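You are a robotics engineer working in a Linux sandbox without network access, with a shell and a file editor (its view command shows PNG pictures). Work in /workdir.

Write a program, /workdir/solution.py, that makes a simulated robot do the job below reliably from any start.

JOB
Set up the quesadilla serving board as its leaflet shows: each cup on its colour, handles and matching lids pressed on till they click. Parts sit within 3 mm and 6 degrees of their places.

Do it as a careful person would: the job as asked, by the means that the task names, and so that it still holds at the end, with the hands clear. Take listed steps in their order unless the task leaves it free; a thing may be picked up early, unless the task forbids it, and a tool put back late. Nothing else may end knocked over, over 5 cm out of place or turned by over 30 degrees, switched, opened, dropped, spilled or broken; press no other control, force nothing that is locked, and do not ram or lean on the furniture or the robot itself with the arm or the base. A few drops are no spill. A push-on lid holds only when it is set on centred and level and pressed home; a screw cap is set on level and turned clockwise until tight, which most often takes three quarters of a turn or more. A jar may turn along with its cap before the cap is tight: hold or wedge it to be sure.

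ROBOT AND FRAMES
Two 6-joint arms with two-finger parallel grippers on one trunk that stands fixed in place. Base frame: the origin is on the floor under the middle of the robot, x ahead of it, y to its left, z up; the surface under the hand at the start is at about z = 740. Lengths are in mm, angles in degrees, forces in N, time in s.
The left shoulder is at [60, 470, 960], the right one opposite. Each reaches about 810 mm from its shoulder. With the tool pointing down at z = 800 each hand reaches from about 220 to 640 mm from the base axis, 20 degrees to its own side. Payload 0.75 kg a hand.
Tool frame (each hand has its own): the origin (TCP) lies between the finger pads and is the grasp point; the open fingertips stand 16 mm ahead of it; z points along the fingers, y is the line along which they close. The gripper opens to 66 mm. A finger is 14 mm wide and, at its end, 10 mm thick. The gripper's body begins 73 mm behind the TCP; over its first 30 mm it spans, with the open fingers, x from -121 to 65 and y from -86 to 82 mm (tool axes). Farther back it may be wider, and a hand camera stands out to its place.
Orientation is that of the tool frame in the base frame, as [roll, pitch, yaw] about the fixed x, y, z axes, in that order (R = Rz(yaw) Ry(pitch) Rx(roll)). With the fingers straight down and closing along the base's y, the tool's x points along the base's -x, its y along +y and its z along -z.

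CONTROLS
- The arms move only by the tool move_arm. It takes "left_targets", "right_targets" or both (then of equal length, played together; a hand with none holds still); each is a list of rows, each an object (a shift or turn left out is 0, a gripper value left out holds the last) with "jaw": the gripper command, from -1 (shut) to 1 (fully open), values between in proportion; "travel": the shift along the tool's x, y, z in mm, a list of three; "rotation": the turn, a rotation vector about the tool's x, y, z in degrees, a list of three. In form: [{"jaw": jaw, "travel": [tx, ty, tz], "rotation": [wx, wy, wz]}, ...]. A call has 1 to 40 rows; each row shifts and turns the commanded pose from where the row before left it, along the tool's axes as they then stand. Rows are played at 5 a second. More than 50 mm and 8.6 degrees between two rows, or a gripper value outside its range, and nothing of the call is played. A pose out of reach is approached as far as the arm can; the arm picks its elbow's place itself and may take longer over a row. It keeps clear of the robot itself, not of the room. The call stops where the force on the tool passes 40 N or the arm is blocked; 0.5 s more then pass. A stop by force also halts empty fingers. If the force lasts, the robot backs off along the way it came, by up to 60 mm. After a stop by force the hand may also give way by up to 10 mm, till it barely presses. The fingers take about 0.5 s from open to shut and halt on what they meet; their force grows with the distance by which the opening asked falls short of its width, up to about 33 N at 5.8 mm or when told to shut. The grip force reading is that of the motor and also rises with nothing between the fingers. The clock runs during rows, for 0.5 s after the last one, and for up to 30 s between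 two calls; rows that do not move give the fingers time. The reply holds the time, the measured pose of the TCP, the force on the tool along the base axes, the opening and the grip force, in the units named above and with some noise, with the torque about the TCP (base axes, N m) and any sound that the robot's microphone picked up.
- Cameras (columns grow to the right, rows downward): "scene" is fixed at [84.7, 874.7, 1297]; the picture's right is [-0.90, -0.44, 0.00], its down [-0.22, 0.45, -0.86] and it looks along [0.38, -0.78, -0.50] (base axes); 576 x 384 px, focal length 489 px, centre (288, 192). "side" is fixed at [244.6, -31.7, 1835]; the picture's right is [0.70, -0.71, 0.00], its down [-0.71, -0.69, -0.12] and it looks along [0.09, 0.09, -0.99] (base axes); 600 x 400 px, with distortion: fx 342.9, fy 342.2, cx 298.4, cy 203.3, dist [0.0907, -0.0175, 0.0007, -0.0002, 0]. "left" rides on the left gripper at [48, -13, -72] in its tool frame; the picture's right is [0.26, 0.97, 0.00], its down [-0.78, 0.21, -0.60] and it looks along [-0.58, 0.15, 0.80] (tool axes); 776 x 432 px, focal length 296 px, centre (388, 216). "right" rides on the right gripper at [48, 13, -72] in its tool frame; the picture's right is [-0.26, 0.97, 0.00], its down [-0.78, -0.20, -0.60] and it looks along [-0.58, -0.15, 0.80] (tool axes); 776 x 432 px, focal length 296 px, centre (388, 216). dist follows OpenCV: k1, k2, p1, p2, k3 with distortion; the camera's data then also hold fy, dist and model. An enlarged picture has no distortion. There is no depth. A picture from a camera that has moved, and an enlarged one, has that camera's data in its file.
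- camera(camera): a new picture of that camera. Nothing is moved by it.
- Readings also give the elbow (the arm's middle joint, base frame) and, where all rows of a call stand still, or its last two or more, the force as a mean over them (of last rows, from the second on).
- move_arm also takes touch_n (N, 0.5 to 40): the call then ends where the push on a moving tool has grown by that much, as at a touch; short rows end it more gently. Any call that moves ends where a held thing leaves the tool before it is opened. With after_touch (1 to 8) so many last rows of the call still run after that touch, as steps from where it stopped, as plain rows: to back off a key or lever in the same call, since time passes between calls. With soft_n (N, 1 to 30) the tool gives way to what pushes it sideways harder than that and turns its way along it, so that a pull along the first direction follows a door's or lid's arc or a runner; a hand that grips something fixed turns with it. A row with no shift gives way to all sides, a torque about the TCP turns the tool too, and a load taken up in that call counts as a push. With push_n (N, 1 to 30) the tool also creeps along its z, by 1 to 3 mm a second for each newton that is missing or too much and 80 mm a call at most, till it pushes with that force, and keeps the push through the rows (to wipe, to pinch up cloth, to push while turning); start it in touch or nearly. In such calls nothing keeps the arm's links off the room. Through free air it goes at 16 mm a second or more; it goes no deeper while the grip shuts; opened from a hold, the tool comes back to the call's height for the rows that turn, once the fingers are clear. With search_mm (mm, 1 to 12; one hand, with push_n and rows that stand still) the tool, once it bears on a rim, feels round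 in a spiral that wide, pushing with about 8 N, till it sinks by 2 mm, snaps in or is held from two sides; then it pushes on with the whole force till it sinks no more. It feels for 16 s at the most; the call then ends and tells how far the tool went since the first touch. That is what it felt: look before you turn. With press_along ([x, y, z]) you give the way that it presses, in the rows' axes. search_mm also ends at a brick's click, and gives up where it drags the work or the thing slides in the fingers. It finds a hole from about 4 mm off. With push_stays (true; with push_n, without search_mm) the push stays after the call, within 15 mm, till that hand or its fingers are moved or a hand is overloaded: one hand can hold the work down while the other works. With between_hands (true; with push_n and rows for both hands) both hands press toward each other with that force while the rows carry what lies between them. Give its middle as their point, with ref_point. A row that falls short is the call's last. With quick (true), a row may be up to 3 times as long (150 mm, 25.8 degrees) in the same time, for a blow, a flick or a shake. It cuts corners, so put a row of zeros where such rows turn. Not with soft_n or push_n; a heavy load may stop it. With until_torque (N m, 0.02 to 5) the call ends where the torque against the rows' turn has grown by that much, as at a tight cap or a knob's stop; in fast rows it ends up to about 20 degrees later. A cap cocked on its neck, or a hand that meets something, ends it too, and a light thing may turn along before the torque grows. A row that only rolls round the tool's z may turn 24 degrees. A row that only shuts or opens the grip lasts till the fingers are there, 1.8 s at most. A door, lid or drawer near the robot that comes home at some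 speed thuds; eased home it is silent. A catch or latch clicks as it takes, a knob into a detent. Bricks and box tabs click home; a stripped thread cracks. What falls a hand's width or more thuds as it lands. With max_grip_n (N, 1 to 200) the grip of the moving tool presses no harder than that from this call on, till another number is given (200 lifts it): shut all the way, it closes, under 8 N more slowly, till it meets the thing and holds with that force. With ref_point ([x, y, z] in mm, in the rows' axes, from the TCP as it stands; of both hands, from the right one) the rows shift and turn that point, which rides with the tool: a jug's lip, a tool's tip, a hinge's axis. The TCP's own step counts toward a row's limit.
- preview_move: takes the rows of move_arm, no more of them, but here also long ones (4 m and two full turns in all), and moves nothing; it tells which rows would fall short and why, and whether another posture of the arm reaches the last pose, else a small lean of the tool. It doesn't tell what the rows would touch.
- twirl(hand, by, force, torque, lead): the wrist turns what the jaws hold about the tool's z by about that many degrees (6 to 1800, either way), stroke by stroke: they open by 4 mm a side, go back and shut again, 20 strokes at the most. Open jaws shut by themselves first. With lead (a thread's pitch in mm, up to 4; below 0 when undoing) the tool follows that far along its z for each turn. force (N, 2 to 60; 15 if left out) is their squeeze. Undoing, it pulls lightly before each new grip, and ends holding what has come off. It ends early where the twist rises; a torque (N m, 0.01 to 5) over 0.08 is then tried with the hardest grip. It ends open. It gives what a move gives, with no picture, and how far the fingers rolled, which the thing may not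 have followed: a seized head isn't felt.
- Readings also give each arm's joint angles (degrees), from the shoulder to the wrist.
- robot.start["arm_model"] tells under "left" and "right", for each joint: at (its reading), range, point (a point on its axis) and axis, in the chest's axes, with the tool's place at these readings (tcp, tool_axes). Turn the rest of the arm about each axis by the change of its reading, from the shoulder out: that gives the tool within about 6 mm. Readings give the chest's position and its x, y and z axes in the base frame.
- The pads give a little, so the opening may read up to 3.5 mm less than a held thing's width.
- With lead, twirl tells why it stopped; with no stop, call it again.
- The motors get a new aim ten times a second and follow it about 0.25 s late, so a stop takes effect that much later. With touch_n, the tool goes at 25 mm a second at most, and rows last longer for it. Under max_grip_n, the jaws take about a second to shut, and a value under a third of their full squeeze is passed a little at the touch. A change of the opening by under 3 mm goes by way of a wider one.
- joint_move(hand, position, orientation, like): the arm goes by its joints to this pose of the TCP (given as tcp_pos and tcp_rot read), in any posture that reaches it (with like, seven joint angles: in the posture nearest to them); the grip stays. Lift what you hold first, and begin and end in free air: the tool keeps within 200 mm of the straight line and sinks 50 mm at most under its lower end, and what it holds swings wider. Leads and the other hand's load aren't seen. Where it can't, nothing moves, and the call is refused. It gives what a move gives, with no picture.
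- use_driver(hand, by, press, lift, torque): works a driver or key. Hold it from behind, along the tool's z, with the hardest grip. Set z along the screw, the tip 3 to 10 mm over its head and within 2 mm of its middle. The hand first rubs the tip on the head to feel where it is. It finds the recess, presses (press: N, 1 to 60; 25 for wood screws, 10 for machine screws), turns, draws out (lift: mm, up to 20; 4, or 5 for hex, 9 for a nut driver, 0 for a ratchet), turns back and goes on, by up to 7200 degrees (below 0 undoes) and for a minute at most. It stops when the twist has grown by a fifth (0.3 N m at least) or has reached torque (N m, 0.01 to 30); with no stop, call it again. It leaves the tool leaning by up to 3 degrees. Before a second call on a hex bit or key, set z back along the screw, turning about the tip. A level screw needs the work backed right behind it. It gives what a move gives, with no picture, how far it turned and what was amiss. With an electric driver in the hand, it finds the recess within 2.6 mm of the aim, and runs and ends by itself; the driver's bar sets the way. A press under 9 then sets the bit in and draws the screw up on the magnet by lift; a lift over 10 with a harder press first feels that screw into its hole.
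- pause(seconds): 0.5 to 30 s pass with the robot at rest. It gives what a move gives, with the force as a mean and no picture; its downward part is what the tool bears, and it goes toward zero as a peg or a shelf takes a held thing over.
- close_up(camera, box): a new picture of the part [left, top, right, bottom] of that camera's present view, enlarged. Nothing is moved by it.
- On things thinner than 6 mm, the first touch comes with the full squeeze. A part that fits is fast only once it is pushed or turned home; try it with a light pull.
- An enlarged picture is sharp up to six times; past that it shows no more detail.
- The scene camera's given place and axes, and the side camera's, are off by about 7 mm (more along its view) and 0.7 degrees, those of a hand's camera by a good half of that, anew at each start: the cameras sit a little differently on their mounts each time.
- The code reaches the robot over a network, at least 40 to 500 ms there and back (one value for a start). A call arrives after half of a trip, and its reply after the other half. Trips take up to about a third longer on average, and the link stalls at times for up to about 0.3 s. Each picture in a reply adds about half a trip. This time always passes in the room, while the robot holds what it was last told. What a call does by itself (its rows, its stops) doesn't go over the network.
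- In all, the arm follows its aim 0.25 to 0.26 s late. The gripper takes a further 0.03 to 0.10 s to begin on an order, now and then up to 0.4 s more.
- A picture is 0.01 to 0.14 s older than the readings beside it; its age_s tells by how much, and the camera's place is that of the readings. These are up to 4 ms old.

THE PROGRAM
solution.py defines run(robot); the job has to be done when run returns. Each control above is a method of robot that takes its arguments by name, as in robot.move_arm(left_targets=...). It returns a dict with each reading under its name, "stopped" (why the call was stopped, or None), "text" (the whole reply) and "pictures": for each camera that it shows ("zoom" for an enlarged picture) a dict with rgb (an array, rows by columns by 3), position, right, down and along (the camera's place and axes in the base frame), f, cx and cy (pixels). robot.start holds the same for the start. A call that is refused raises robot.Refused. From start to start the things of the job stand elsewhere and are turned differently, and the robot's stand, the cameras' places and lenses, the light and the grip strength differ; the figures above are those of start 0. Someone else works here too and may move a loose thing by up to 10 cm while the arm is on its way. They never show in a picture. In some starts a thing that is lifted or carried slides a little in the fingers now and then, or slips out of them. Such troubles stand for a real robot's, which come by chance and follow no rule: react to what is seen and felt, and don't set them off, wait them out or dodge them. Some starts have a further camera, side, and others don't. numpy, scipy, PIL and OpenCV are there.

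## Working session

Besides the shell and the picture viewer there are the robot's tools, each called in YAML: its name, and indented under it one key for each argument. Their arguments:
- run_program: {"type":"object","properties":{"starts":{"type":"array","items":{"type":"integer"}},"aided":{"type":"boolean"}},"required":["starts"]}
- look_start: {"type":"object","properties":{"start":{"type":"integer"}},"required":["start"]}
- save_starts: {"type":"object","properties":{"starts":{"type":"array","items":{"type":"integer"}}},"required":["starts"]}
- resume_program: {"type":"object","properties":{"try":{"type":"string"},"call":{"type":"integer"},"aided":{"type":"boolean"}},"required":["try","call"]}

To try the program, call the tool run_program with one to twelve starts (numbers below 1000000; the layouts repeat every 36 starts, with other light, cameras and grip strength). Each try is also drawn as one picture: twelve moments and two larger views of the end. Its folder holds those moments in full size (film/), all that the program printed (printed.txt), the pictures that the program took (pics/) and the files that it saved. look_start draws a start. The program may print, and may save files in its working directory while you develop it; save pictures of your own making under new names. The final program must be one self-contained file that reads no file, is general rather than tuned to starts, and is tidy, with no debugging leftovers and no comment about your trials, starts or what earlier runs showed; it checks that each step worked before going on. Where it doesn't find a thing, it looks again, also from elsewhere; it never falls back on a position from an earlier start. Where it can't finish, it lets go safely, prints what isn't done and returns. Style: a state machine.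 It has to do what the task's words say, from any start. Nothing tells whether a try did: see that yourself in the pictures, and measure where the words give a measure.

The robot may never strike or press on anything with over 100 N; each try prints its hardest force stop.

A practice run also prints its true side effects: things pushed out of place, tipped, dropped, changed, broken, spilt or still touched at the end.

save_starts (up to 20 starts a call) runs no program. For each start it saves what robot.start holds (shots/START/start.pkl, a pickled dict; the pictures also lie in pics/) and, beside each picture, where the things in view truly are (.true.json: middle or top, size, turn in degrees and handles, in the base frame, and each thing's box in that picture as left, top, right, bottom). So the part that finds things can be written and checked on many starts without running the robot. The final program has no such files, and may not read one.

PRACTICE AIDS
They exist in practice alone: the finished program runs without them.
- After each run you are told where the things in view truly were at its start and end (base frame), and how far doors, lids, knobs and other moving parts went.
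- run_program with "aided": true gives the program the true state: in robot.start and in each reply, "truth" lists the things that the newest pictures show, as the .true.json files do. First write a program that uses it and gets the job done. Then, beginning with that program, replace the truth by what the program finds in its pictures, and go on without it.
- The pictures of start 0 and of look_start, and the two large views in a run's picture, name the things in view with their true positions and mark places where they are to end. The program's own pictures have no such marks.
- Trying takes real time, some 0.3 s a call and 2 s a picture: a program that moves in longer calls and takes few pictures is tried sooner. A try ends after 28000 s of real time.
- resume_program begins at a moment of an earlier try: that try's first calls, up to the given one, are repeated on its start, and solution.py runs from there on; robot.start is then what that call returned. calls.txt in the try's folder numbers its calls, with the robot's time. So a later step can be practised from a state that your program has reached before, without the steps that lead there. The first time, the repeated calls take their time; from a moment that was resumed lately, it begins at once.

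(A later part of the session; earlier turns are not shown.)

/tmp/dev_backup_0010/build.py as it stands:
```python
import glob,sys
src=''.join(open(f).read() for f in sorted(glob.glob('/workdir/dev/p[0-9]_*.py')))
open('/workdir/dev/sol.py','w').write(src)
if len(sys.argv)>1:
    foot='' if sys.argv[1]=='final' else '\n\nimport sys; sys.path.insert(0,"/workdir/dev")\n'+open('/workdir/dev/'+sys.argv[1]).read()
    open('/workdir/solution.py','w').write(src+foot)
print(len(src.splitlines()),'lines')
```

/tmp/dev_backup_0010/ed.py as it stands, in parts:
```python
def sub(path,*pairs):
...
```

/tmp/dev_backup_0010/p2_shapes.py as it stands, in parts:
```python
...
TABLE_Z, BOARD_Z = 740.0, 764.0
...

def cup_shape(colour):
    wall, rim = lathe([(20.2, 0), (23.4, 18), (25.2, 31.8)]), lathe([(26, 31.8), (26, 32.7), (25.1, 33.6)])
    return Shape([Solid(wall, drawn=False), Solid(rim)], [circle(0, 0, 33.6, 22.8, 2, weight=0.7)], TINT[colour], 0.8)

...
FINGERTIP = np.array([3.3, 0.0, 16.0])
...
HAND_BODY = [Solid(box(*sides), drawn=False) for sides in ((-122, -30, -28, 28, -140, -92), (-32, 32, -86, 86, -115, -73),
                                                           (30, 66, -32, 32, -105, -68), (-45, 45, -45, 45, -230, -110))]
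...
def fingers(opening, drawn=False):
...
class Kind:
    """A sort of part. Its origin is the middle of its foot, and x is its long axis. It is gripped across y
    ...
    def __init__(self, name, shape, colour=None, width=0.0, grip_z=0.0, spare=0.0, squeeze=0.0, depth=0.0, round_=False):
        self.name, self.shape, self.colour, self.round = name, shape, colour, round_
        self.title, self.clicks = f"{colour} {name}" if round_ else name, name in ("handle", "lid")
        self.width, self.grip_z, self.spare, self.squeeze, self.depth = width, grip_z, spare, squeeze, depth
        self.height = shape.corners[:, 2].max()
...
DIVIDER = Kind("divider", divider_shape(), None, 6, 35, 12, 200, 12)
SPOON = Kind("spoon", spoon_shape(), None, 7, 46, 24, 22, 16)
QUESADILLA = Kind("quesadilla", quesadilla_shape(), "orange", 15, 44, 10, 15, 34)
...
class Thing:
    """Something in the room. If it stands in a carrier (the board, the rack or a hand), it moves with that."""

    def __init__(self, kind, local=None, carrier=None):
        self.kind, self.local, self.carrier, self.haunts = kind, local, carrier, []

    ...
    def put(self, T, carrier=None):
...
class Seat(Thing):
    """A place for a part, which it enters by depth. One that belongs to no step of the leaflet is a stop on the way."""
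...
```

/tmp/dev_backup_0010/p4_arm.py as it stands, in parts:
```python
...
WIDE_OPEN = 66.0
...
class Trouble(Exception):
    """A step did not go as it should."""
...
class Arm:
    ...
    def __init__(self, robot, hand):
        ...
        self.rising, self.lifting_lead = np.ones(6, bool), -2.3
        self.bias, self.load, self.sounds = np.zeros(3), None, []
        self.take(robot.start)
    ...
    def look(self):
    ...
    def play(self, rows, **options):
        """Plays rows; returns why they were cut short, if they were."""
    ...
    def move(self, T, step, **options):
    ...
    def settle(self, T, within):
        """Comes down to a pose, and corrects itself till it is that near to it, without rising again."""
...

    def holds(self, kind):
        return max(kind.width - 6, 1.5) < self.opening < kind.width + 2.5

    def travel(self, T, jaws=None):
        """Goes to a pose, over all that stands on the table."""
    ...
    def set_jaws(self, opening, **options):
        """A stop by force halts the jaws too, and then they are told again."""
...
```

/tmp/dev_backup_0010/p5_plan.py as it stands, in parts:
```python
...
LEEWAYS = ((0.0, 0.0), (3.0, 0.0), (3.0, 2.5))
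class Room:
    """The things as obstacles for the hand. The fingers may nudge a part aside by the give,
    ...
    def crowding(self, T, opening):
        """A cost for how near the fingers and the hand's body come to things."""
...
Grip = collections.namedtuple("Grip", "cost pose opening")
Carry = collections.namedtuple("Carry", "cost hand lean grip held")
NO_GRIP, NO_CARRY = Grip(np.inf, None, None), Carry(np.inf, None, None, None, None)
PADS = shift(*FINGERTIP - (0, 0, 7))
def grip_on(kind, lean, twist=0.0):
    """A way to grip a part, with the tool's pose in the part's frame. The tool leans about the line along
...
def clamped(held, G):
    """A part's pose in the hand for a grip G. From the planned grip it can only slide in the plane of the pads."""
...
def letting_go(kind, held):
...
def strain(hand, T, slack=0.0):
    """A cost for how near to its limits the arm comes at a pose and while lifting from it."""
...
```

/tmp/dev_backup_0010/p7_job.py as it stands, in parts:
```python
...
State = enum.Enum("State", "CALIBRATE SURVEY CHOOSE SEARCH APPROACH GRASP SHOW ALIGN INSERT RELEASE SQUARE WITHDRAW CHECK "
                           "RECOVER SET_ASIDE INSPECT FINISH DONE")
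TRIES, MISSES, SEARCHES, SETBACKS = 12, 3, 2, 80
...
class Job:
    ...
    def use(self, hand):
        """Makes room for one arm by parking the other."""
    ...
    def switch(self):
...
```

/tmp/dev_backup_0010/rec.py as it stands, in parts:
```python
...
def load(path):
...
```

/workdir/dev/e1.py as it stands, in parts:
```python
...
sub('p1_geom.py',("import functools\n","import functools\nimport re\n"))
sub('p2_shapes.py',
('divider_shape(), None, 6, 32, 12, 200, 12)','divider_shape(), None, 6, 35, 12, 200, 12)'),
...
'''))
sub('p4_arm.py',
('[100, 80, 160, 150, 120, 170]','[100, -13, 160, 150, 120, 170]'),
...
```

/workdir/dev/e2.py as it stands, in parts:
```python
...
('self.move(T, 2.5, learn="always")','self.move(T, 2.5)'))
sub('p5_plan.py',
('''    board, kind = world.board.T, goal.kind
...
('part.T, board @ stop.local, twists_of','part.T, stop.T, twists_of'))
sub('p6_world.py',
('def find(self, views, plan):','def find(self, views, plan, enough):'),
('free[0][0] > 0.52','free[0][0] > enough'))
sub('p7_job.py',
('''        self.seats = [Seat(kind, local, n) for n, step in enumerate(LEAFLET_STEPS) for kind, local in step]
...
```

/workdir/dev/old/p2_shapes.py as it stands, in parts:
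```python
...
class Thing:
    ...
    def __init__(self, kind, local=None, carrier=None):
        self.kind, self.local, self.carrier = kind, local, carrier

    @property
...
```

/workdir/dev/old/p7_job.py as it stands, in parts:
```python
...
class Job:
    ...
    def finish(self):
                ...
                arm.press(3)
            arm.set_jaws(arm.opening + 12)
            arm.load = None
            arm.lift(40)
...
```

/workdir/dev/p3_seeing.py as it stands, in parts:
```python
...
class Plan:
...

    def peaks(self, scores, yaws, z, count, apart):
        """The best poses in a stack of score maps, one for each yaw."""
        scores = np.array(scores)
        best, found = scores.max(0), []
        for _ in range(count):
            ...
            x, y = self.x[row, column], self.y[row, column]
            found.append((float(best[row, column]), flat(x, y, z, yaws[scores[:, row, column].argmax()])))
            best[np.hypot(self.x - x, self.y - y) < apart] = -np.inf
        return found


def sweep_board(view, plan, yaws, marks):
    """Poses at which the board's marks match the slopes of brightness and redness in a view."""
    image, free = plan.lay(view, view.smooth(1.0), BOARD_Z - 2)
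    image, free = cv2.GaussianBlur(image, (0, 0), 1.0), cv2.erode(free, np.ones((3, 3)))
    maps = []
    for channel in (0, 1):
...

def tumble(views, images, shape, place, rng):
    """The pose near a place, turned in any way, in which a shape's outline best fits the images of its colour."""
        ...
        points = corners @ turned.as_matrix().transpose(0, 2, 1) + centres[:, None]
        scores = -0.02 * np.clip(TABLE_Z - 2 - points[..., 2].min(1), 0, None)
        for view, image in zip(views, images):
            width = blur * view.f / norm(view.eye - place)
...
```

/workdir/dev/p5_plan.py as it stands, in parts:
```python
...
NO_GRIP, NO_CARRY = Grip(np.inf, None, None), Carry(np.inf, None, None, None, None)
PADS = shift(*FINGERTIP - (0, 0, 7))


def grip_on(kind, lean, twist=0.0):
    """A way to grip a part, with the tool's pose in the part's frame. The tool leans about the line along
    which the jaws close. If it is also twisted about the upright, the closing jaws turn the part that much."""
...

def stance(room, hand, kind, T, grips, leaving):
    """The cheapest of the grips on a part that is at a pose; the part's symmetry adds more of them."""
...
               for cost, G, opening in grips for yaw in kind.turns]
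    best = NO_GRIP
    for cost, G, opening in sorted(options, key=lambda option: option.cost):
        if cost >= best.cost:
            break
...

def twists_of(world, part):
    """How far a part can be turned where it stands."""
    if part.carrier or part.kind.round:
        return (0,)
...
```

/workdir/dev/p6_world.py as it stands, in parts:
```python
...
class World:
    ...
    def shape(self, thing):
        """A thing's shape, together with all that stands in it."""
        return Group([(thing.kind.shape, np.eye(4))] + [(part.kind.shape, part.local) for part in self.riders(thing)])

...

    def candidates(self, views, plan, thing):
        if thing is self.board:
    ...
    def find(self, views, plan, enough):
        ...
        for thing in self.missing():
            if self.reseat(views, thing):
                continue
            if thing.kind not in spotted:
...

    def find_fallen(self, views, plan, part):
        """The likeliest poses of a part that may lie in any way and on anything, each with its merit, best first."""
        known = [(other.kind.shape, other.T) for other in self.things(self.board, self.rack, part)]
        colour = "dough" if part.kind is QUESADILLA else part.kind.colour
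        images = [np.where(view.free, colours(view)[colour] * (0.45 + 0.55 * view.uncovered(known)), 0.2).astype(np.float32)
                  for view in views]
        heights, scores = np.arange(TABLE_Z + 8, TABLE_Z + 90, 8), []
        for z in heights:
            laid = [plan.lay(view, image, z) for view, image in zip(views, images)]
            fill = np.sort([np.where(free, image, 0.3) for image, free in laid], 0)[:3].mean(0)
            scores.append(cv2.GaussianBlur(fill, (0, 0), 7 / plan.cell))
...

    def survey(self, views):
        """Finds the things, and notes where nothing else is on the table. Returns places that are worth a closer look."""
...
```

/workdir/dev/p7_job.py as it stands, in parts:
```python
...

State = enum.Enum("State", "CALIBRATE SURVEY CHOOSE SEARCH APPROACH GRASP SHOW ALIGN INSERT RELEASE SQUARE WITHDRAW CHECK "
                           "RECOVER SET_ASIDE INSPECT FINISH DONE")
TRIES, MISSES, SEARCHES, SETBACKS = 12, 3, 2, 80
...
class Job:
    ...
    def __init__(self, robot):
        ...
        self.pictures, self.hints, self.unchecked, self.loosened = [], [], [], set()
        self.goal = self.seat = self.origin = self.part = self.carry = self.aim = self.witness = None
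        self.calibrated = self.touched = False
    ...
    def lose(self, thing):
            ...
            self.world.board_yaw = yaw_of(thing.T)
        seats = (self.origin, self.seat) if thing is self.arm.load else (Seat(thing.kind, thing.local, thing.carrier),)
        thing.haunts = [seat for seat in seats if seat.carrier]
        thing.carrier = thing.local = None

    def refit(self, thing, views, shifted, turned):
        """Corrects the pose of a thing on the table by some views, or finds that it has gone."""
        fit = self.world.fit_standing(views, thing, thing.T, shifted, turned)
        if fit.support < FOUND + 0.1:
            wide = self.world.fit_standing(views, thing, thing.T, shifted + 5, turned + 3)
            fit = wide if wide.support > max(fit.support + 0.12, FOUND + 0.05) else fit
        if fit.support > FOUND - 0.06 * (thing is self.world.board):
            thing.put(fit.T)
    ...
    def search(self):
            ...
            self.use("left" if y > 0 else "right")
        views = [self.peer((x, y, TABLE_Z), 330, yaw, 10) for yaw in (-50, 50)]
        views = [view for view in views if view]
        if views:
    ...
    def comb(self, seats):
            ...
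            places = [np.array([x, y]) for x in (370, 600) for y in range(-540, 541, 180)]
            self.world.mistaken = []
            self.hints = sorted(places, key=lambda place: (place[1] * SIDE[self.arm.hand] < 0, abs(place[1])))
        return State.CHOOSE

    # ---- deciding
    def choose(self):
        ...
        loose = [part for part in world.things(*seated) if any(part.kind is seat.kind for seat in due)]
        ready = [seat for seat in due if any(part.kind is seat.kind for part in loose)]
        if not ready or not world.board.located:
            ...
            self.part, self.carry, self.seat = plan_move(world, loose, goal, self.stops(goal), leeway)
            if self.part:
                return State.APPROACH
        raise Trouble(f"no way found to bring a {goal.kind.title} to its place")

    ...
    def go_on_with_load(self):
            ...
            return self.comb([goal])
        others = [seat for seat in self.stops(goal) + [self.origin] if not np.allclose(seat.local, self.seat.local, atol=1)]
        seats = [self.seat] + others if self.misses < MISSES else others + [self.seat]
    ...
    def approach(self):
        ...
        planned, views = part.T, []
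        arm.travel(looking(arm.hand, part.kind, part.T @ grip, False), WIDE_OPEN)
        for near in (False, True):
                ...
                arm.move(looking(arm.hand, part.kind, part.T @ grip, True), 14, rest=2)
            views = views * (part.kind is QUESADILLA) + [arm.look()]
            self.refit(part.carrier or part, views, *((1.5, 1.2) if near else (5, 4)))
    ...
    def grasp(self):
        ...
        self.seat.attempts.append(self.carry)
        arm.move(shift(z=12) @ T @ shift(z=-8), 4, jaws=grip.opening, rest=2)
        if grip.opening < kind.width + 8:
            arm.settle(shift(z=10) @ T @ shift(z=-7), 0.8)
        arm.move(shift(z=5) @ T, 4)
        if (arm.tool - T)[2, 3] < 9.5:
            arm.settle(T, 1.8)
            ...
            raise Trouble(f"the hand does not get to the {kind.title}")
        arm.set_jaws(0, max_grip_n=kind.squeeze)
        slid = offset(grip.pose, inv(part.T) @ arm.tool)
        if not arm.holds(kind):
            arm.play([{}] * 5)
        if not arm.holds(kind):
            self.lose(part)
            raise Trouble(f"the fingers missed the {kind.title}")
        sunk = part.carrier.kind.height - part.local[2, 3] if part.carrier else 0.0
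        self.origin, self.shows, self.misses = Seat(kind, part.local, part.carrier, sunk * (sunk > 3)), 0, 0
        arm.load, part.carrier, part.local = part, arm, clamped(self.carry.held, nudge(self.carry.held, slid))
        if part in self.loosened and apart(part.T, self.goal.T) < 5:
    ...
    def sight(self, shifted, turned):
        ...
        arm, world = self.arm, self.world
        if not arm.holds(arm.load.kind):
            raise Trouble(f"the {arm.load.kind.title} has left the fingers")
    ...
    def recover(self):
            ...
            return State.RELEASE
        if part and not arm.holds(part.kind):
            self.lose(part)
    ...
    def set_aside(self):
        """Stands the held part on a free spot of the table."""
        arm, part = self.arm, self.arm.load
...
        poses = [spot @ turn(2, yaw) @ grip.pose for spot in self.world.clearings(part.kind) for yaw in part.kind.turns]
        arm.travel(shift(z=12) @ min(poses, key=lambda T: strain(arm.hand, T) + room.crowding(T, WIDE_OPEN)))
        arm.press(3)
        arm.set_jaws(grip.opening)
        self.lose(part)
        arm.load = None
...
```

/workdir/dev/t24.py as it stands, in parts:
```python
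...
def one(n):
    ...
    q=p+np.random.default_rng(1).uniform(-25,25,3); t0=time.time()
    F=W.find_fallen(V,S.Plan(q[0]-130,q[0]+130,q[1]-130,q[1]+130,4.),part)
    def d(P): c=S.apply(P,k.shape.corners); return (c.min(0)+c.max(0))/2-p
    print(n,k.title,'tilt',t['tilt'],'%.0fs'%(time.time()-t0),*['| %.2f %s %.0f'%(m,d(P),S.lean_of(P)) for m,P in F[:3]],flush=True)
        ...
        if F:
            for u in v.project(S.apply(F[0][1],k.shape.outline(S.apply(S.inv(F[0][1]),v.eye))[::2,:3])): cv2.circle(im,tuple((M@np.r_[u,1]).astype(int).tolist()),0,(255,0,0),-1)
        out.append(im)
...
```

View /tmp/m.png

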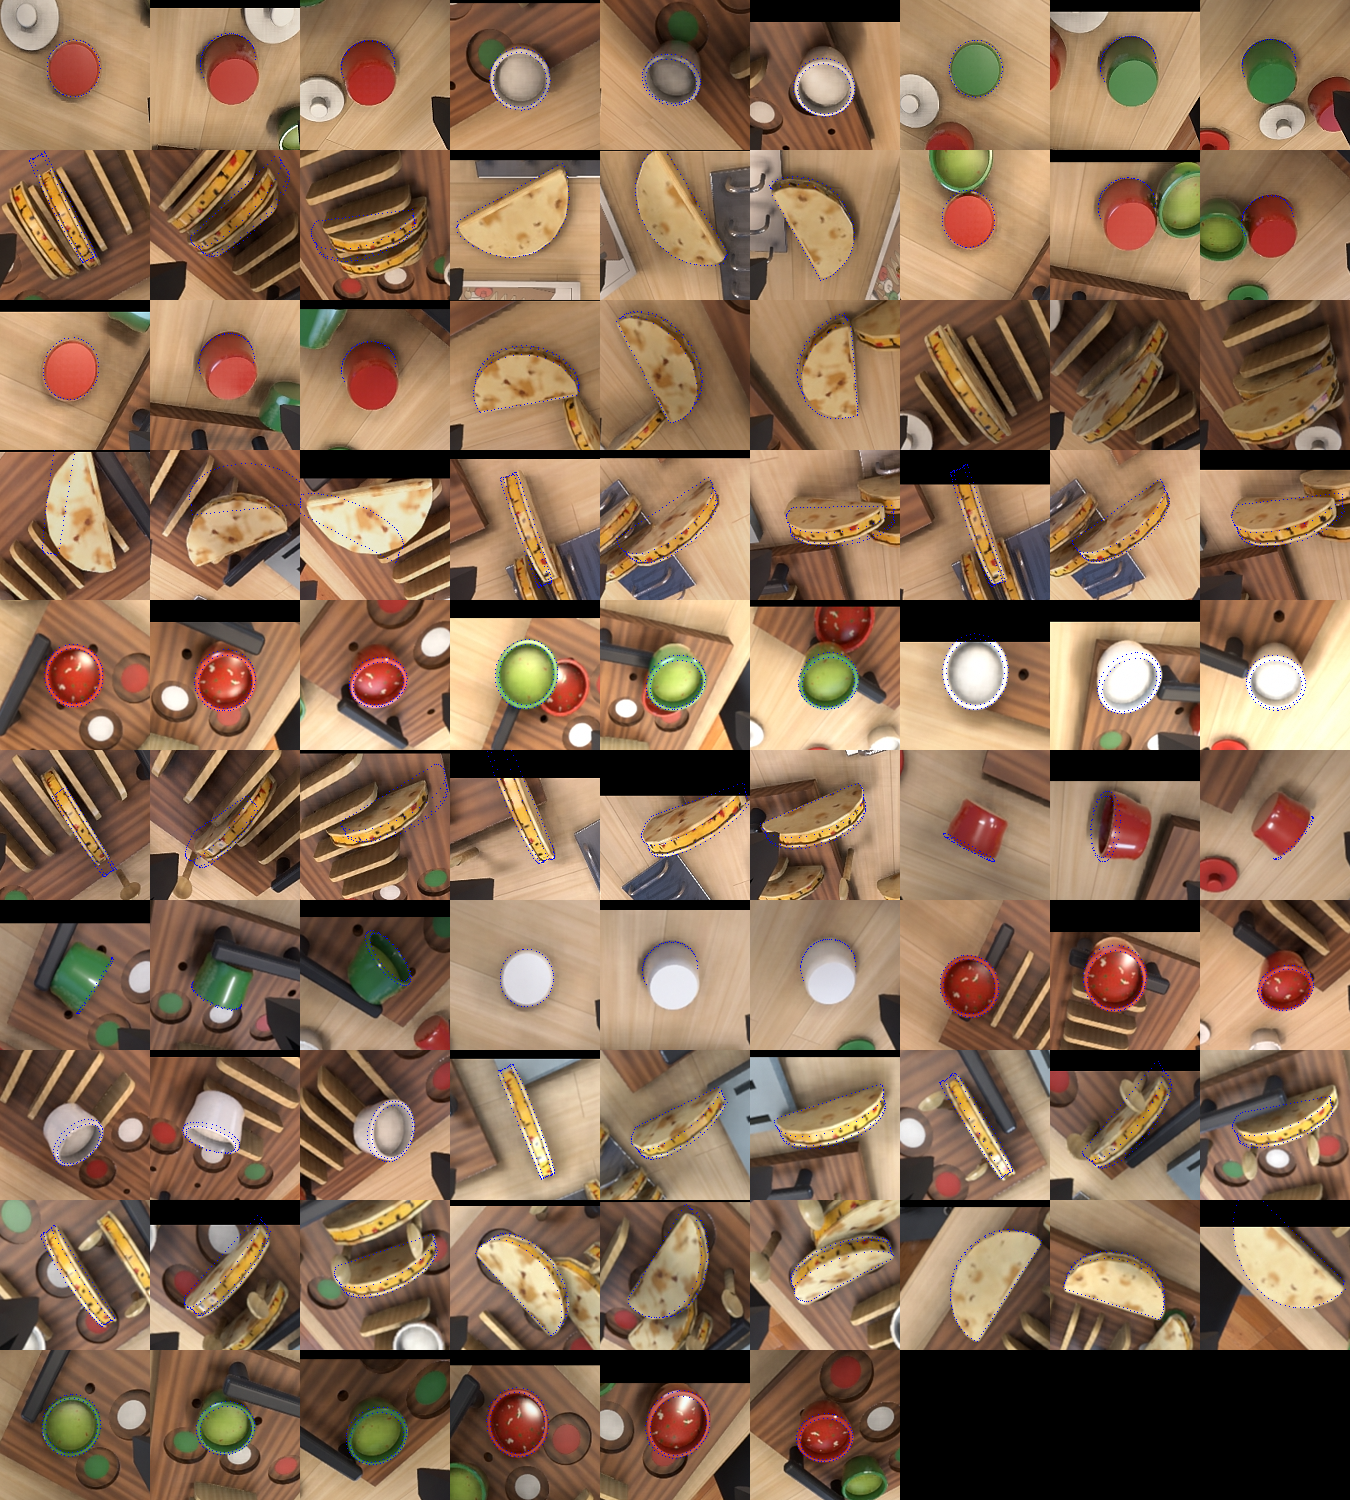

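```bash
cd /workdir/dev; cat > e.py <<'E'
from ed import sub
s=open('p6_world.py').read(); a=s.index('    def find_fallen'); b=s.index('    def survey')
open('p6_world.py','w').write(s[:a]+'''    def relief(self, plan, part):
        """The height of all else over each cell."""
        heights = np.full(plan.x.shape, TABLE_Z, np.float32)
        pieces = [apply(thing.T, solid.corners) for thing in self.things(part) for solid in thing.kind.shape.solids]
        for corners in sorted(pieces, key=lambda corners: corners[:, 2].max()):
            plan.cover(heights, corners, corners[:, 2].max())
        return cv2.erode(heights, np.ones((2, 2)))

    def spot_fallen(self, views, plan, part):
        """The likeliest poses of a part that may lie in any way and on anything, each with its merit, best first."""
        known = [(other.kind.shape, other.T) for other in self.things(self.board, self.rack, part)]
        colour = "dough" if part.kind is QUESADILLA else part.kind.colour
        images = [np.where(view.free, colours(view)[colour] * (0.7 + 0.3 * view.uncovered(known)), 0.2).astype(np.float32)
                  for view in views]
        relief, heights, fills = self.relief(plan, part), np.arange(TABLE_Z + 8, TABLE_Z + 100, 8), []
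        for z in heights:
            laid = [np.where(free, image, 0.3) for image, free in (plan.lay(*pair, z) for pair in zip(views, images))]
            fills.append(cv2.GaussianBlur(np.sort(laid, 0)[:3].mean(0) * (relief < z), (0, 0), 7 / plan.cell))
        found, rng = [], np.random.default_rng(0)
        for fill, T, z in plan.summits(fills, heights, 6, 25):
            if fill > 0.3:
                score, T = tumble(views, images, part.kind.shape, np.r_[T, z], functools.partial(plan.sample, relief), rng)
                fit = self.fit_fallen(views, part, T, 3, 6)
                if score > 0.3 and self.is_free(part, fit.T):
                    found.append(((score + 2 * fit.support) / 3, fit.T))
        return sorted(found, key=lambda item: -item[0])

'''+s[b:])
sub('p6_world.py',
('''        return Group([(thing.kind.shape, np.eye(4))] + [''','''        return Group([(thing.kind.whole if thing.fallen else thing.kind.shape, np.eye(4))] + ['''),
('''    def candidates(self''','''    def fit_fallen(self, views, part, T, shifted, turned):
        sigma = [shifted] * 3 + [turned, turned, 0 if part.kind.round else turned]
        spread = about(T @ shift(*part.kind.shape.middle), T, sigma)
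        return self.fit(views, part, T, spread[:, spread.any(0)])

    def candidates(self'''))
sub('p2_shapes.py',
('''def cup_shape(colour):''','''def cup_shape(colour, whole=False):'''),
('''Solid(wall, drawn=False)''','''Solid(wall, drawn=whole)'''),
('''        self.name, self.shape, self.colour, self.round = name, shape, colour, round_
''','''        self.name, self.shape, self.colour, self.round = name, shape, colour, round_
        self.whole = cup_shape(colour, True) if name == "cup" else shape
'''),
('''self.kind, self.local, self.carrier, self.haunts = kind, local, carrier, []''','''self.kind, self.local, self.carrier = kind, local, carrier
        self.haunts, self.fallen = [], False'''))
sub('p3_seeing.py',
('''    def peaks(self, scores, yaws, z, count, apart):
        """The best poses in a stack of score maps, one for each yaw."""
        scores = np.array(scores)
''','''    def sample(self, image, points):
        cells = np.float32((points[..., :2] - self.corner) / self.cell)
        return cv2.remap(image, cells, None, cv2.INTER_NEAREST, borderMode=cv2.BORDER_REPLICATE)

    def summits(self, scores, labels, count, apart):
        """The best scores in a stack of maps, each with its place and the label of its map."""
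        scores = np.array(scores)
'''),
('''flat(x, y, z, yaws[scores[:, row, column].argmax()])))''','''(x, y), labels[scores[:, row, column].argmax()]))'''),
('''        return found


def sweep_board''','''        return found

    def peaks(self, scores, yaws, z, count, apart):
        """The best poses in a stack of score maps, one for each yaw."""
        return [(score, flat(*place, z, yaw)) for score, place, yaw in self.summits(scores, yaws, count, apart)]


def sweep_board'''),
('''def tumble(views, images, shape, place, rng):''','''def tumble(views, images, shape, place, floor, rng):'''),
('''        scores = -0.02 * np.clip(TABLE_Z - 2 - points[..., 2].min(1), 0, None)
''','''        core = np.hstack([points, (points + centres[:, None]) / 2])
        scores = -0.1 * np.clip(floor(core) - 3 - core[..., 2], 0, 12).mean(1)
'''))
E
python e.py; python build.py; sed -i 's/F=W.find_fallen/part.fallen=True; F=W.spot_fallen/; s/c=S.apply(P,k.shape.corners); return (c.min(0)+c.max(0))\/2-p/return S.apply(P,k.shape.middle)-p/; s/k.shape.outline/k.whole.outline/; s/130,4\./130,3./' t24.py; time OMP_NUM_THREADS=1 python t24.py | sort
```

```text
2049 lines
44_279 red cup tilt 180 3s | 0.57 [-5. -3.  1.] 179 | 0.56 [-5. -3.  1.] 177
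44_336 white cup tilt 0 5s | 0.79 [-3. -4.  1.] 1 | 0.79 [-3. -4.  1.] 1 | 0.79 [-3. -4.  1.] 1
44_371 green cup tilt 180 3s | 0.64 [-5. -2.  1.] 180 | 0.63 [-5. -2.  1.] 180 | 0.63 [-5. -2.  1.] 180
44_601 quesadilla tilt 0 4s | 0.48 [-15.  -2.   5.] 17 | 0.39 [-13.  -0.  26.] 42 | 0.39 [ 7.  0. 19.] 7
44_734 quesadilla tilt 93 4s | 0.80 [ 0. -4.  0.] 95 | 0.79 [ 0. -4.  0.] 96 | 0.79 [ 0. -4.  0.] 96
45_271 red cup tilt 180 3s | 0.51 [-1. -6. -0.] 177 | 0.37 [-2. -5.  2.] 73 | 0.34 [-0. -7.  1.] 74
45_418 red cup tilt 180 3s | 0.53 [-1. -5. -0.] 179 | 0.53 [-1. -5. -0.] 179
45_645 quesadilla tilt 90 6s | 0.70 [ 1. -6. -0.] 85 | 0.70 [ 1. -7. -0.] 85 | 0.69 [ 1. -6. -0.] 85
45_717 quesadilla tilt 0 5s | 0.63 [ 5. -5. 51.] 5 | 0.62 [ 1. -5. 50.] 5 | 0.56 [174. -60. -39.] 95
46_837 quesadilla tilt 90 5s | 0.66 [-0.  2. -0.] 88 | 0.66 [-0.  2. -0.] 87 | 0.66 [-0.  2. -0.] 87
46_871 quesadilla tilt 28 7s | 0.63 [ 4.  4. -0.] 19 | 0.42 [-11.   4. -15.] 156 | 0.35 [33. -3. 17.] 10
46_905 quesadilla tilt 30 5s | 0.65 [ 1.  4. -1.] 27 | 0.44 [-12.   3. -14.] 153 | 0.29 [62. -3. 13.] 43
48_349 red cup tilt 0 4s | 0.65 [ 0.  0. -0.] 2 | 0.65 [ 0.  1. -0.] 2 | 0.65 [ 0.  1. -0.] 2
48_381 green cup tilt 0 4s | 0.68 [ 1.  1. -0.] 2 | 0.68 [ 1.  1. -0.] 2 | 0.68 [ 1.  1. -0.] 2
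48_436 white cup tilt 0 5s | 0.68 [0. 1. 1.] 1 | 0.68 [0. 1. 1.] 1 | 0.68 [0. 1. 1.] 0
49_1074 quesadilla tilt 0 5s | 0.67 [ 0.  4. -3.] 3 | 0.66 [-0.  4. -3.] 2 | 0.66 [-5.  4. -3.] 7
49_1128 quesadilla tilt 32 4s | 0.69 [-3.  5. -3.] 31 | 0.69 [-3.  5. -2.] 29 | 0.69 [-2.  5. -3.] 31
49_316 red cup tilt 81 4s | 0.62 [0. 4. 1.] 82 | 0.62 [0. 4. 1.] 82 | 0.62 [0. 4. 1.] 82
49_370 green cup tilt 81 5s | 0.63 [-0.  3.  1.] 80 | 0.63 [-0.  3.  1.] 80 | 0.63 [-0.  3.  1.] 80
49_402 white cup tilt 180 4s | 0.60 [2. 3. 2.] 178 | 0.60 [2. 3. 2.] 178 | 0.60 [2. 3. 2.] 178
50_339 red cup tilt 0 3s | 0.66 [9. 2. 0.] 1 | 0.66 [9. 2. 0.] 1 | 0.66 [9. 2. 0.] 1
50_448 white cup tilt 39 7s | 0.58 [8. 2. 2.] 39 | 0.58 [8. 2. 2.] 39 | 0.57 [8. 2. 2.] 39
50_586 quesadilla tilt 12 4s | 0.72 [ 9.  3. -2.] 16 | 0.71 [ 9.  3. -2.] 16 | 0.69 [ 4.  3. -1.] 6
50_618 quesadilla tilt 0 4s | 0.70 [13.  3. -1.] 10 | 0.69 [ 6.  2. -1.] 4 | 0.68 [-1.  1. -3.] 20
50_659 quesadilla tilt 0 7s | 0.74 [ 7.  2. -0.] 3 | 0.74 [ 7.  2. -0.] 4 | 0.71 [21. 51. -1.] 4
50_700 quesadilla tilt 50 5s | 0.71 [8. 2. 1.] 47 | 0.70 [8. 2. 1.] 47 | 0.70 [8. 2. 1.] 47
50_763 quesadilla tilt 90 7s | 0.72 [9. 0. 1.] 87 | 0.72 [9. 0. 1.] 87 | 0.72 [9. 0. 1.] 87
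52_293 green cup tilt 0 5s | 0.81 [ 2. -4. -0.] 0 | 0.81 [ 2. -4. -0.] 0 | 0.81 [ 2. -4. -0.] 0
52_325 red cup tilt 0 3s | 0.72 [ 3. -4.  0.] 1 | 0.72 [ 3. -4.  0.] 1 | 0.72 [ 3. -4.  0.] 1
real	1m9.825s
user	2m11.168s
sys	0m1.843s
```

View /tmp/m.png

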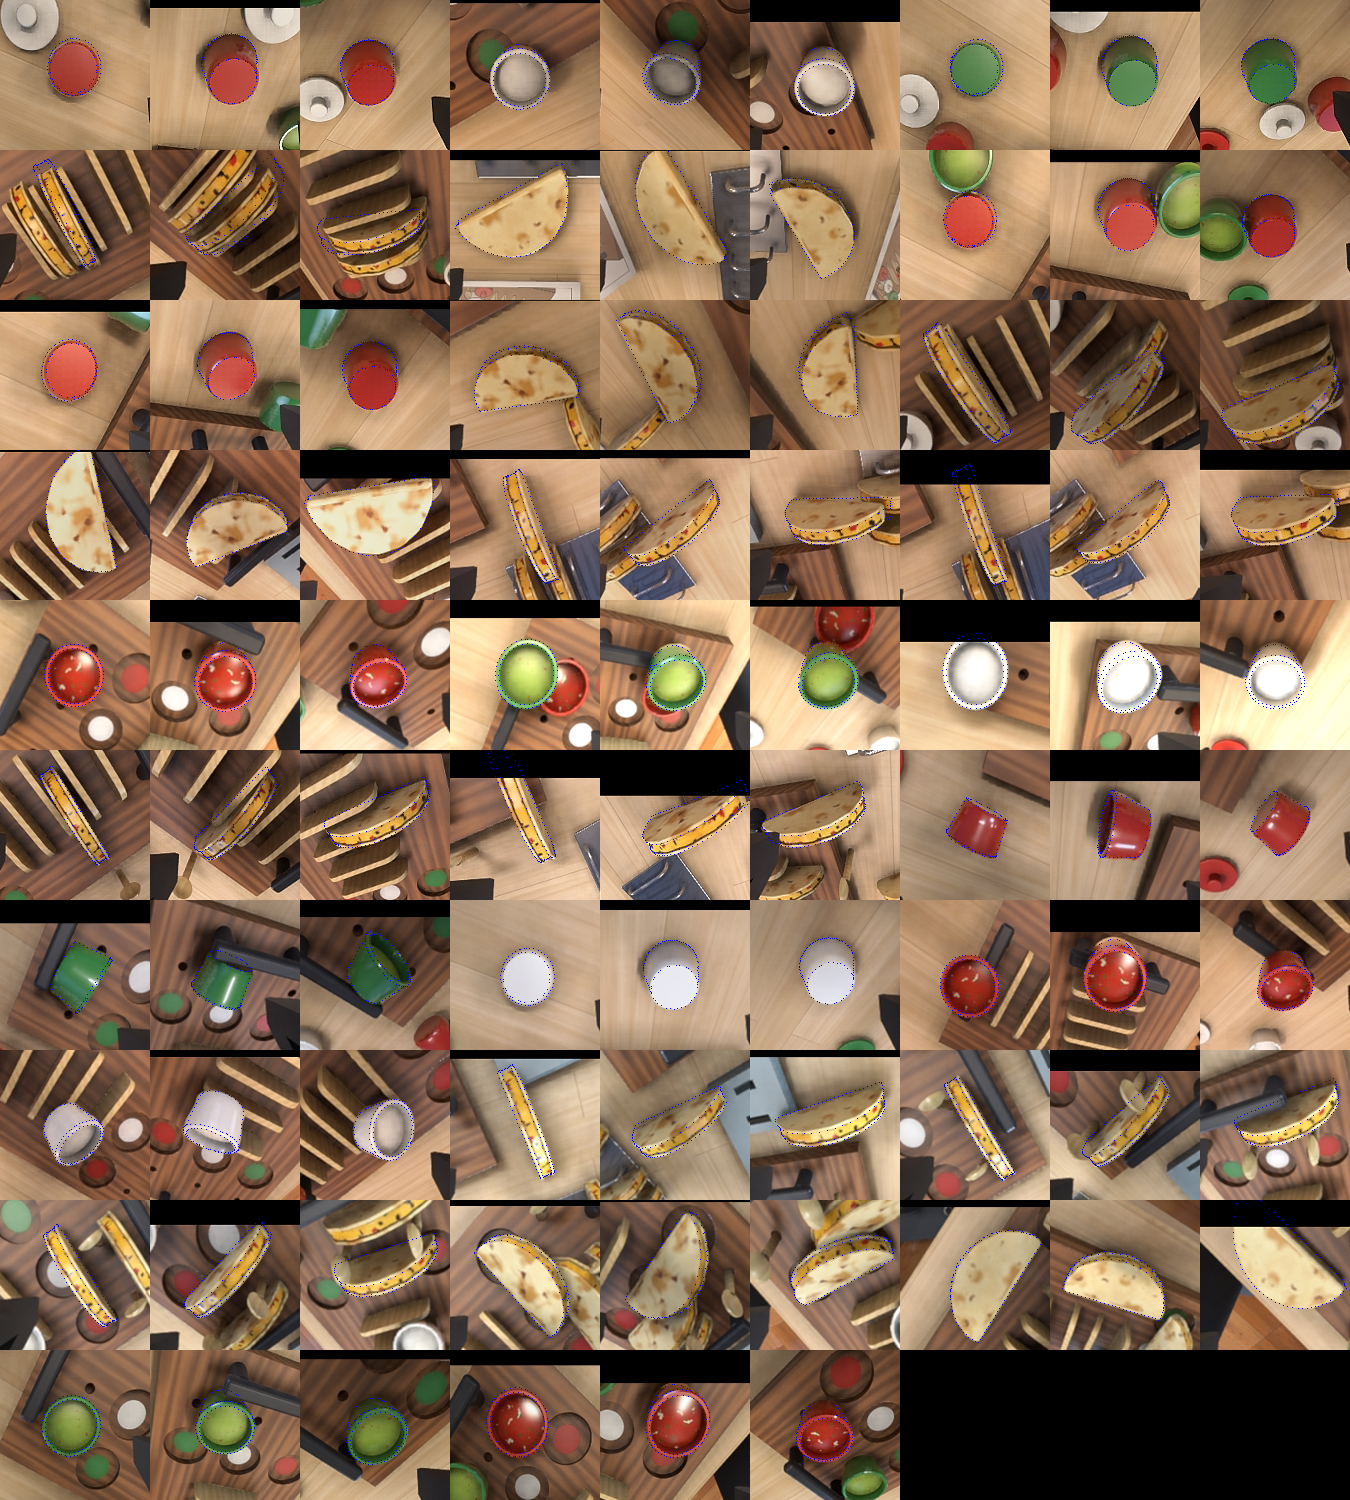

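```bash
cd /workdir/dev; cat > e.py <<'E'
from ed import sub
sub('p2_shapes.py',
('''        self.haunts, self.fallen = [], False''','''        self.haunts, self.dropped, self.fallen = [], False, False'''),
('''    """Something in the room. If it stands in a carrier (the board, the rack or a hand), it moves with that."""''',
'''    """Something in the room. If it stands in a carrier (the board, the rack or a hand), it moves with that.
    While it is missing, its haunts are the seats that it may be in; if it was dropped, it may have fallen anyhow."""'''))
sub('p4_arm.py',
('''self.bias, self.load, self.sounds = np.zeros(3), None, []''','''self.bias, self.load, self.span, self.sounds = np.zeros(3), None, 0.0, []'''),
('''    def holds(self, kind):
        return max(kind.width - 6, 1.5) < self.opening < kind.width + 2.5
''','''    def holds(self):
        return max(self.span - 6, 1.5) < self.opening < self.span + 2.5

    def clasp(self, span, force):
        """Shuts the jaws; tells whether they have met something of that width."""
        self.span = span
        self.set_jaws(0, max_grip_n=force)
        if not self.holds():
            self.play([{}] * 5)
        return self.holds()
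'''))
sub('p5_plan.py',
('''PADS = shift(*FINGERTIP - (0, 0, 7))
''','''PADS = shift(*FINGERTIP - (0, 0, 7))
# How a part that lies on the table is gripped: at what point of its z, along which line (y, turned so), and its width there.
RESCUES = {"handle": (32, turn(0, 90), 12), "divider": (23, turn(0, 90), 46), "cup": (22, np.eye(4), 51),
           "lid": (7, np.eye(4), 54), "spoon": (18, turn(2, 90), 7), "quesadilla": (26, turn(0, 90), 53)}
'''),
('''def twists_of(''','''def plan_rescue(room, part):
    """The cheapest way to pick up a fallen part at all. It has no lean, since that grip can't set the part down."""
    height, across, width = RESCUES[part.kind.name]
    grips = [Grip((7 - depth) / 2, shift(z=height) @ across @ turn(1, lean) @ turn(2, flip) @ shift(*-FINGERTIP + (0, 0, depth)),
                  min(width + 20, WIDE_OPEN))
             for lean in range(0, 360, 15) for flip in (0, 180) for depth in (6, 4, 1.5)]
    best = NO_CARRY
    for hand in HANDS:
        grip = stance(room, hand, part.kind, part.T, grips, False, steep=True)
        if grip.cost < best.cost:
            best = Carry(grip.cost, hand, None, grip, grip.pose)
    return best


def plan_passing(giver, part):
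    """Where a hand is to hold out a part, and a grip in which the other hand can take it and set it down."""
    kind, taker, place = part.kind, OTHER[giver.hand], shift(400, 0, 950)
    hand = Kind("hand", Shape(fingers(round(giver.opening)).solids + HAND_BODY))
    room = Room([Thing(hand, place @ inv(part.local))], -4.0, 0.0)
    asides = ((0, 0),) if kind.round or kind is SPOON else ((22, -7 * (kind is QUESADILLA)), (-22, -7 * (kind is QUESADILLA)))
    opening = min(kind.width + 22, WIDE_OPEN)
    grips = [turn(2, yaw) @ shift(x=x, z=z) @ grip_on(kind, lean).pose
             for x, z in asides for lean in kind.leans if abs(lean) <= 40 for yaw in kind.turns]

    def closeness(G):
        bodies = norm(apply(G, (0, 0, -110)) - apply(inv(part.local), (0, 0, -110)))
        return room.crowding(place @ G, opening) + room.crowding(place @ G @ shift(z=-35), WIDE_OPEN) - bodies / 15

    def awkwardness(T, G):
        tools = {giver.hand: T @ inv(part.local), taker: T @ G}
        return sum(strain(hand, P) + 3 * ramp(P[2, 2], -0.6, 0.3) ** 2 + 3 * ramp(P[1, 2] * SIDE[hand], -0.5, 0.2) ** 2
                   for hand, P in tools.items())

    poses = [place @ pose(R) for R in Rotation.from_quat(np.random.default_rng(0).normal(size=(1200, 4))).as_matrix()]
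    options = [(closeness(G), G) for G in grips]
    options = [(cost + awkwardness(T, G), T, G) for cost, G in sorted(options, key=lambda option: option[0])[:4] for T in poses]
    cost, T, G = min(options, key=lambda option: option[0])
    return T, Grip(cost, G, opening)


def twists_of('''),
('''def stance(room, hand, kind, T, grips, leaving):
    """The cheapest of the grips on a part that is at a pose; the part's symmetry adds more of them."""
    options = [Grip(cost + strain(hand, T @ turn(2, yaw) @ G, room.slack), turn(2, yaw) @ G, opening)
               for cost, G, opening in grips for yaw in kind.turns]
''','''def stance(room, hand, kind, T, grips, leaving):
    """The cheapest of the grips on a part that is at a pose; the part's symmetry adds more of them.
    The jaws are to close nearly level, and the fingers to point down."""
    options = [Grip(cost, turn(2, yaw) @ G, opening) for cost, G, opening in grips for yaw in kind.turns]
    options = [Grip(cost + (P[2, 1] / 0.4) ** 2 + strain(hand, P, room.slack), G, opening)
               for cost, G, opening in options for P in [T @ G] if P[2, 2] < -0.45 and abs(P[2, 1]) < 0.8]
'''),
(''', False, steep=True)''',''', False)'''),
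('''    grips = [Grip((7 - depth) / 2, shift(z=height) @ across @ turn(1, lean) @ turn(2, flip) @ shift(*-FINGERTIP + (0, 0, depth)),
                  min(width + 20, WIDE_OPEN))
             for lean in range(0, 360, 15) for flip in (0, 180) for depth in (6, 4, 1.5)]
''','''    frames = [shift(z=height) @ across @ turn(1, lean) @ turn(2, flip) for lean in range(0, 360, 15) for flip in (0, 180)]
    grips = [Grip(3 - depth / 2 + 2 * (1 - (part.T @ F)[2, 2] ** 2), F @ shift(z=depth) @ shift(*-FINGERTIP),
                  min(width + 20, WIDE_OPEN)) for F in frames for depth in (6, 4, 1.5)]
'''),
('''    if part.carrier or part.kind.round:''','''    if part.carrier or part.fallen or part.kind.round:'''))
sub('p6_world.py',
('''        colour = "dough" if part.kind is QUESADILLA else part.kind.colour
''','''        colour = "dough" if part.kind in (QUESADILLA, DIVIDER, SPOON) else part.kind.colour
'''),
('''        return self.fit(views, part, T, spread[:, spread.any(0)])

    def candidates''','''        fit = self.fit(views, part, T, spread[:, spread.any(0)])
        fit.T = shift(z=max(0.0, TABLE_Z - apply(fit.T, part.kind.shape.corners)[:, 2].min())) @ fit.T
        return fit

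    def candidates'''),
('''            if self.reseat(views, thing):
''','''            if self.reseat(views, thing) or thing.dropped and self.find_fallen(views, plan, thing):
'''),
('''    def survey(self''','''    def find_fallen(self, views, plan, part):
        """Looks for a part that was dropped; tells whether it is found. It counts as fallen unless it stands on the table."""
        part.fallen = True
        merit, T = (self.spot_fallen(views, plan, part) + [(0.0, None)])[0]
        part.fallen = merit > FOUND and (lean_of(T) > 8 or T[2, 3] > TABLE_Z + 6)
        if merit > FOUND:
            part.put(T if part.fallen else upright(T, T[2, 3]))
        return merit > FOUND

    def survey(self'''))
sub('p7_job.py',
('''"CALIBRATE SURVEY CHOOSE SEARCH APPROACH GRASP SHOW ALIGN INSERT RELEASE SQUARE WITHDRAW CHECK "
                           "RECOVER''','''"CALIBRATE SURVEY CHOOSE SEARCH APPROACH GRASP PASS_ON SHOW ALIGN INSERT RELEASE SQUARE "
                           "WITHDRAW CHECK RECOVER'''),
('''        seats = (self.origin, self.seat) if thing is self.arm.load else (Seat(thing.kind, thing.local, thing.carrier),)
        thing.haunts = [seat for seat in seats if seat.carrier]
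        thing.carrier = thing.local = None
''','''        seats = [Seat(thing.kind, thing.local, thing.carrier)]
        if thing is self.arm.load:
            seats = [self.origin, self.seat] + [seat for seat in self.seats if seat.kind is thing.kind and not seat.kind.clicks]
        thing.haunts = [seat for seat in seats if seat.carrier]
        thing.dropped, thing.fallen = thing is self.arm.load or thing.fallen, False
        thing.carrier = thing.local = None
'''),
('''        fit = self.world.fit_standing(views, thing, thing.T, shifted, turned)
        if fit.support < FOUND + 0.1:
            wide = self.world.fit_standing(views, thing, thing.T, shifted + 5, turned + 3)
''','''        fitting = self.world.fit_fallen if thing.fallen else self.world.fit_standing
        fit = fitting(views, thing, thing.T, shifted, turned)
        if fit.support < FOUND + 0.1:
            wide = fitting(views, thing, thing.T, shifted + 5, turned + 3)
'''),
('''        if fit.support > FOUND - 0.06 * (thing is self.world.board):''','''        if fit.support > FOUND - 0.06 * (thing is self.world.board or thing.fallen):'''),
('''        views = [self.peer((x, y, TABLE_Z), 330, yaw, 10) for yaw in (-50, 50)]
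''','''        sights = ((330, -50, 10), (330, 50, 10))
        if any(thing.dropped for thing in self.world.missing()):
            sights = ((310, -80, 28), (310, -20, 0), (290, 0, 32), (310, 80, 28))
        views = [self.peer((x, y, TABLE_Z), *sight) for sight in sights]
'''),
('''            self.world.mistaken = []
''','''            self.world.mistaken = []
            for part in self.world.parts:
                part.dropped |= seats[0].searches == SEARCHES and part.local is None
'''),
('''        ready = [seat for seat in due if any(''','''        loose = [part for part in loose if part.fallen] or loose
        ready = [seat for seat in due if any('''),
('''            if self.part:
                return State.APPROACH
''','''            if not self.part and loose[0].fallen:
                self.carry = plan_rescue(Room(world.things(loose[0]), *leeway), loose[0])
                self.part, self.seat = self.carry.hand and loose[0], goal
            if self.part:
                return State.APPROACH
'''),
('''        others = [seat''','''        if self.carry.lean is None:
            return State.PASS_ON if goal.tries < TRIES else State.SET_ASIDE
        others = [seat'''),
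('''self.stops(goal) + [self.origin] if not np.allclose(seat.local, self.seat.local, atol=1)]''',
 '''self.stops(goal) + [self.origin] if seat.located and moved(seat.kind.shape, seat.T, self.seat.T) > 1]'''),
('''            views = views * (part.kind is QUESADILLA) + [arm.look()]''','''            views = views * (part.kind is QUESADILLA or part.fallen) + [arm.look()]'''),
('''        arm.move(shift(z=12) @ T @ shift(z=-8), 4, jaws=grip.opening, rest=2)
        if grip.opening < kind.width + 8:
            arm.settle(shift(z=10) @ T @ shift(z=-7), 0.8)
        arm.move(shift(z=5) @ T, 4)
''','''        up = UP - T[2, 1] * T[:3, 1]
        arm.move(shift(*12 * up) @ T @ shift(z=-8), 4, jaws=grip.opening, rest=2)
        if grip.opening < kind.width + 8:
            arm.settle(shift(*10 * up) @ T @ shift(z=-7), 0.8)
        arm.move(shift(*5 * up) @ T, 4)
'''),
('''        arm.set_jaws(0, max_grip_n=kind.squeeze)
        slid = offset(grip.pose, inv(part.T) @ arm.tool)
        if not arm.holds(kind):
            arm.play([{}] * 5)
        if not arm.holds(kind):
            self.lose(part)
            raise Trouble(f"the fingers missed the {kind.title}")
''','''        if not arm.clasp(RESCUES[kind.name][2] if self.carry.lean is None else kind.width, kind.squeeze):
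            self.lose(part)
            raise Trouble(f"the fingers missed the {kind.title}")
        slid, fallen = offset(grip.pose, inv(part.T) @ arm.tool), part.fallen
'''),
('''        self.origin, self.shows, self.misses = Seat(kind, part.local, part.carrier, sunk * (sunk > 3)), 0, 0
''','''        self.origin, self.lay = Seat(kind, None if fallen else part.local, part.carrier, sunk * (sunk > 3)), part.T
        self.shows, self.misses, part.fallen, part.dropped = 0, 0, False, False
'''),
('''        if not arm.holds(kind):
            raise Trouble(f"the {kind.title} has left the fingers")
        return State.CHOOSE
''','''        if not arm.holds():
            raise Trouble(f"the {kind.title} has left the fingers")
        return State.SHOW if fallen and self.carry.lean is not None else State.CHOOSE

    def pass_on(self):
        """Hands a part that was picked up as it lay to the other hand, in a grip that can set it down."""
        giver, part = self.arm, self.arm.load
        place, grip = plan_passing(giver, part)
        if grip.cost == np.inf:
            raise Trouble(f"no way found to pass the {part.kind.title} to the other hand")
        giver.travel(place @ inv(part.local))
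        fit = self.fit_load([giver.look()], 2.5)
        if fit.support > FOUND:
            part.put(fit.T, giver)
        self.switch()
        taker = self.arm
        try:
            self.take_over(giver, part, grip)
            self.switch()
        finally:
            self.arm.set_jaws(min(self.arm.opening + 20, WIDE_OPEN))
            self.arm.move(self.arm.tool @ shift(z=-70), 8, learn=False)
            self.use((taker if taker.load else giver).hand)
        return State.SHOW

    def take_over(self, giver, part, grip):
        """Grips a part that the other hand holds out, going by the sight of it and of that hand's fingers."""
        arm, T = self.arm, part.T
        both = Group([(part.kind.whole, np.eye(4)), (fingers(round(giver.opening), True), inv(part.local))])
        arm.travel(T @ grip.pose @ shift(z=-110), WIDE_OPEN)
        for back, sigma in ((75, 5.0), (40, 2.0)):
            arm.move(T @ grip.pose @ shift(z=-back), 10, rest=2)
            fit = track([arm.look()], both, T, about(T @ grip.pose @ PADS, T, [sigma] * 3 + [0.6 * sigma] * 3))
            if fit.support < 0.35:
                raise Trouble(f"the {arm.hand} hand does not see the {part.kind.title} that is held out to it")
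            T = fit.T
        arm.move(T @ grip.pose @ shift(z=-20), 5, jaws=grip.opening, rest=2)
        for back in (8, 0, 0):
            arm.move(T @ grip.pose @ shift(z=-back), 4)
        if not arm.clasp(part.kind.width, part.kind.squeeze):
            raise Trouble(f"the fingers missed the {part.kind.title}")
        self.carry = Carry(grip.cost, arm.hand, 0, grip, grip.pose)
        giver.load, arm.load, part.carrier, part.local = None, part, arm, clamped(grip.pose, inv(T) @ arm.tool)
'''),
('''        if not arm.holds(arm.load.kind):''','''        if not arm.holds():'''),
('''        if part and not arm.holds(part.kind):''','''        if part and not arm.holds():'''),
('''self.part = self.carry = self.aim = self.witness = None''','''self.part = self.carry = self.aim = self.witness = self.lay = None'''),
('''        """Stands the held part on a free spot of the table."""
        arm, part = self.arm, self.arm.load
        room, grip = Room(self.world.things(part), *LEEWAYS[-1]), letting_go(part.kind, inv(part.local))
        poses = [spot @ turn(2, yaw) @ grip.pose for spot in self.world.clearings(part.kind) for yaw in part.kind.turns]
''','''        """Puts the held part on a free spot of the table: upright, or else as it lay."""
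        arm, part = self.arm, self.arm.load
        room, rest = Room(self.world.things(part), *LEEWAYS[-1]), pose(self.lay[:3, :3] if self.carry.lean is None else None)
        rest = shift(z=-apply(rest, part.kind.shape.corners)[:, 2].min()) @ rest @ inv(part.local)
        poses = [spot @ turn(2, yaw) @ rest for spot in self.world.clearings(part.kind) for yaw in part.kind.turns]
'''),
('''        arm.set_jaws(grip.opening)
        self.lose(part)''','''        arm.set_jaws(arm.opening + 12)
        self.lose(part)'''),
)
E
python e.py; python build.py; sed -n 70,140p devlog.py; grep -n "holds" mock.py tworld.py x*.py
```

```text
2169 lines
    def stp(s,state):
        n=st['state']=state.name; st['job']=s
        if n=='APPROACH': say('=====',s.part.kind.title,'from',s.part.T[:3,3],'to',s.seat.local[:2,3],'' if s.seat is s.goal else 'RELAY',s.carry.hand,'cost %.1f lean %.0f open %.0f'%(s.carry.cost,180-S.lean_of(s.carry.held),s.carry.grip.opening))
        elif n=='RELEASE': say('--',n,'height %.1f'%s.height(),'off',(s.arm.load.T-s.target())[:2,3])
        elif n!='CHOOSE': say('--',n)
        before=list(s.unchecked); was=s.arm.load and s.arm.load.local
        r=step(s,state)
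        if n=='SHOW': say('shown',s.arm.load.kind.title,S.offset(was,s.arm.load.local))
        for part,seat in before if n=='CHECK' else ():
            if (part,seat) not in s.unchecked: say('checked',part.kind.title,min((S.offset(seat.local@S.turn(2,a),part.local) for a in (0,180)),key=lambda e:S.norm(e[3:]) if not part.kind.round else 0) if part.located else 'LOST','ok' if seat.part else 'NOT OK' if seat is s.goal else '-',true_offset(seat))
        return r
    Job.step=stp
    return say
```

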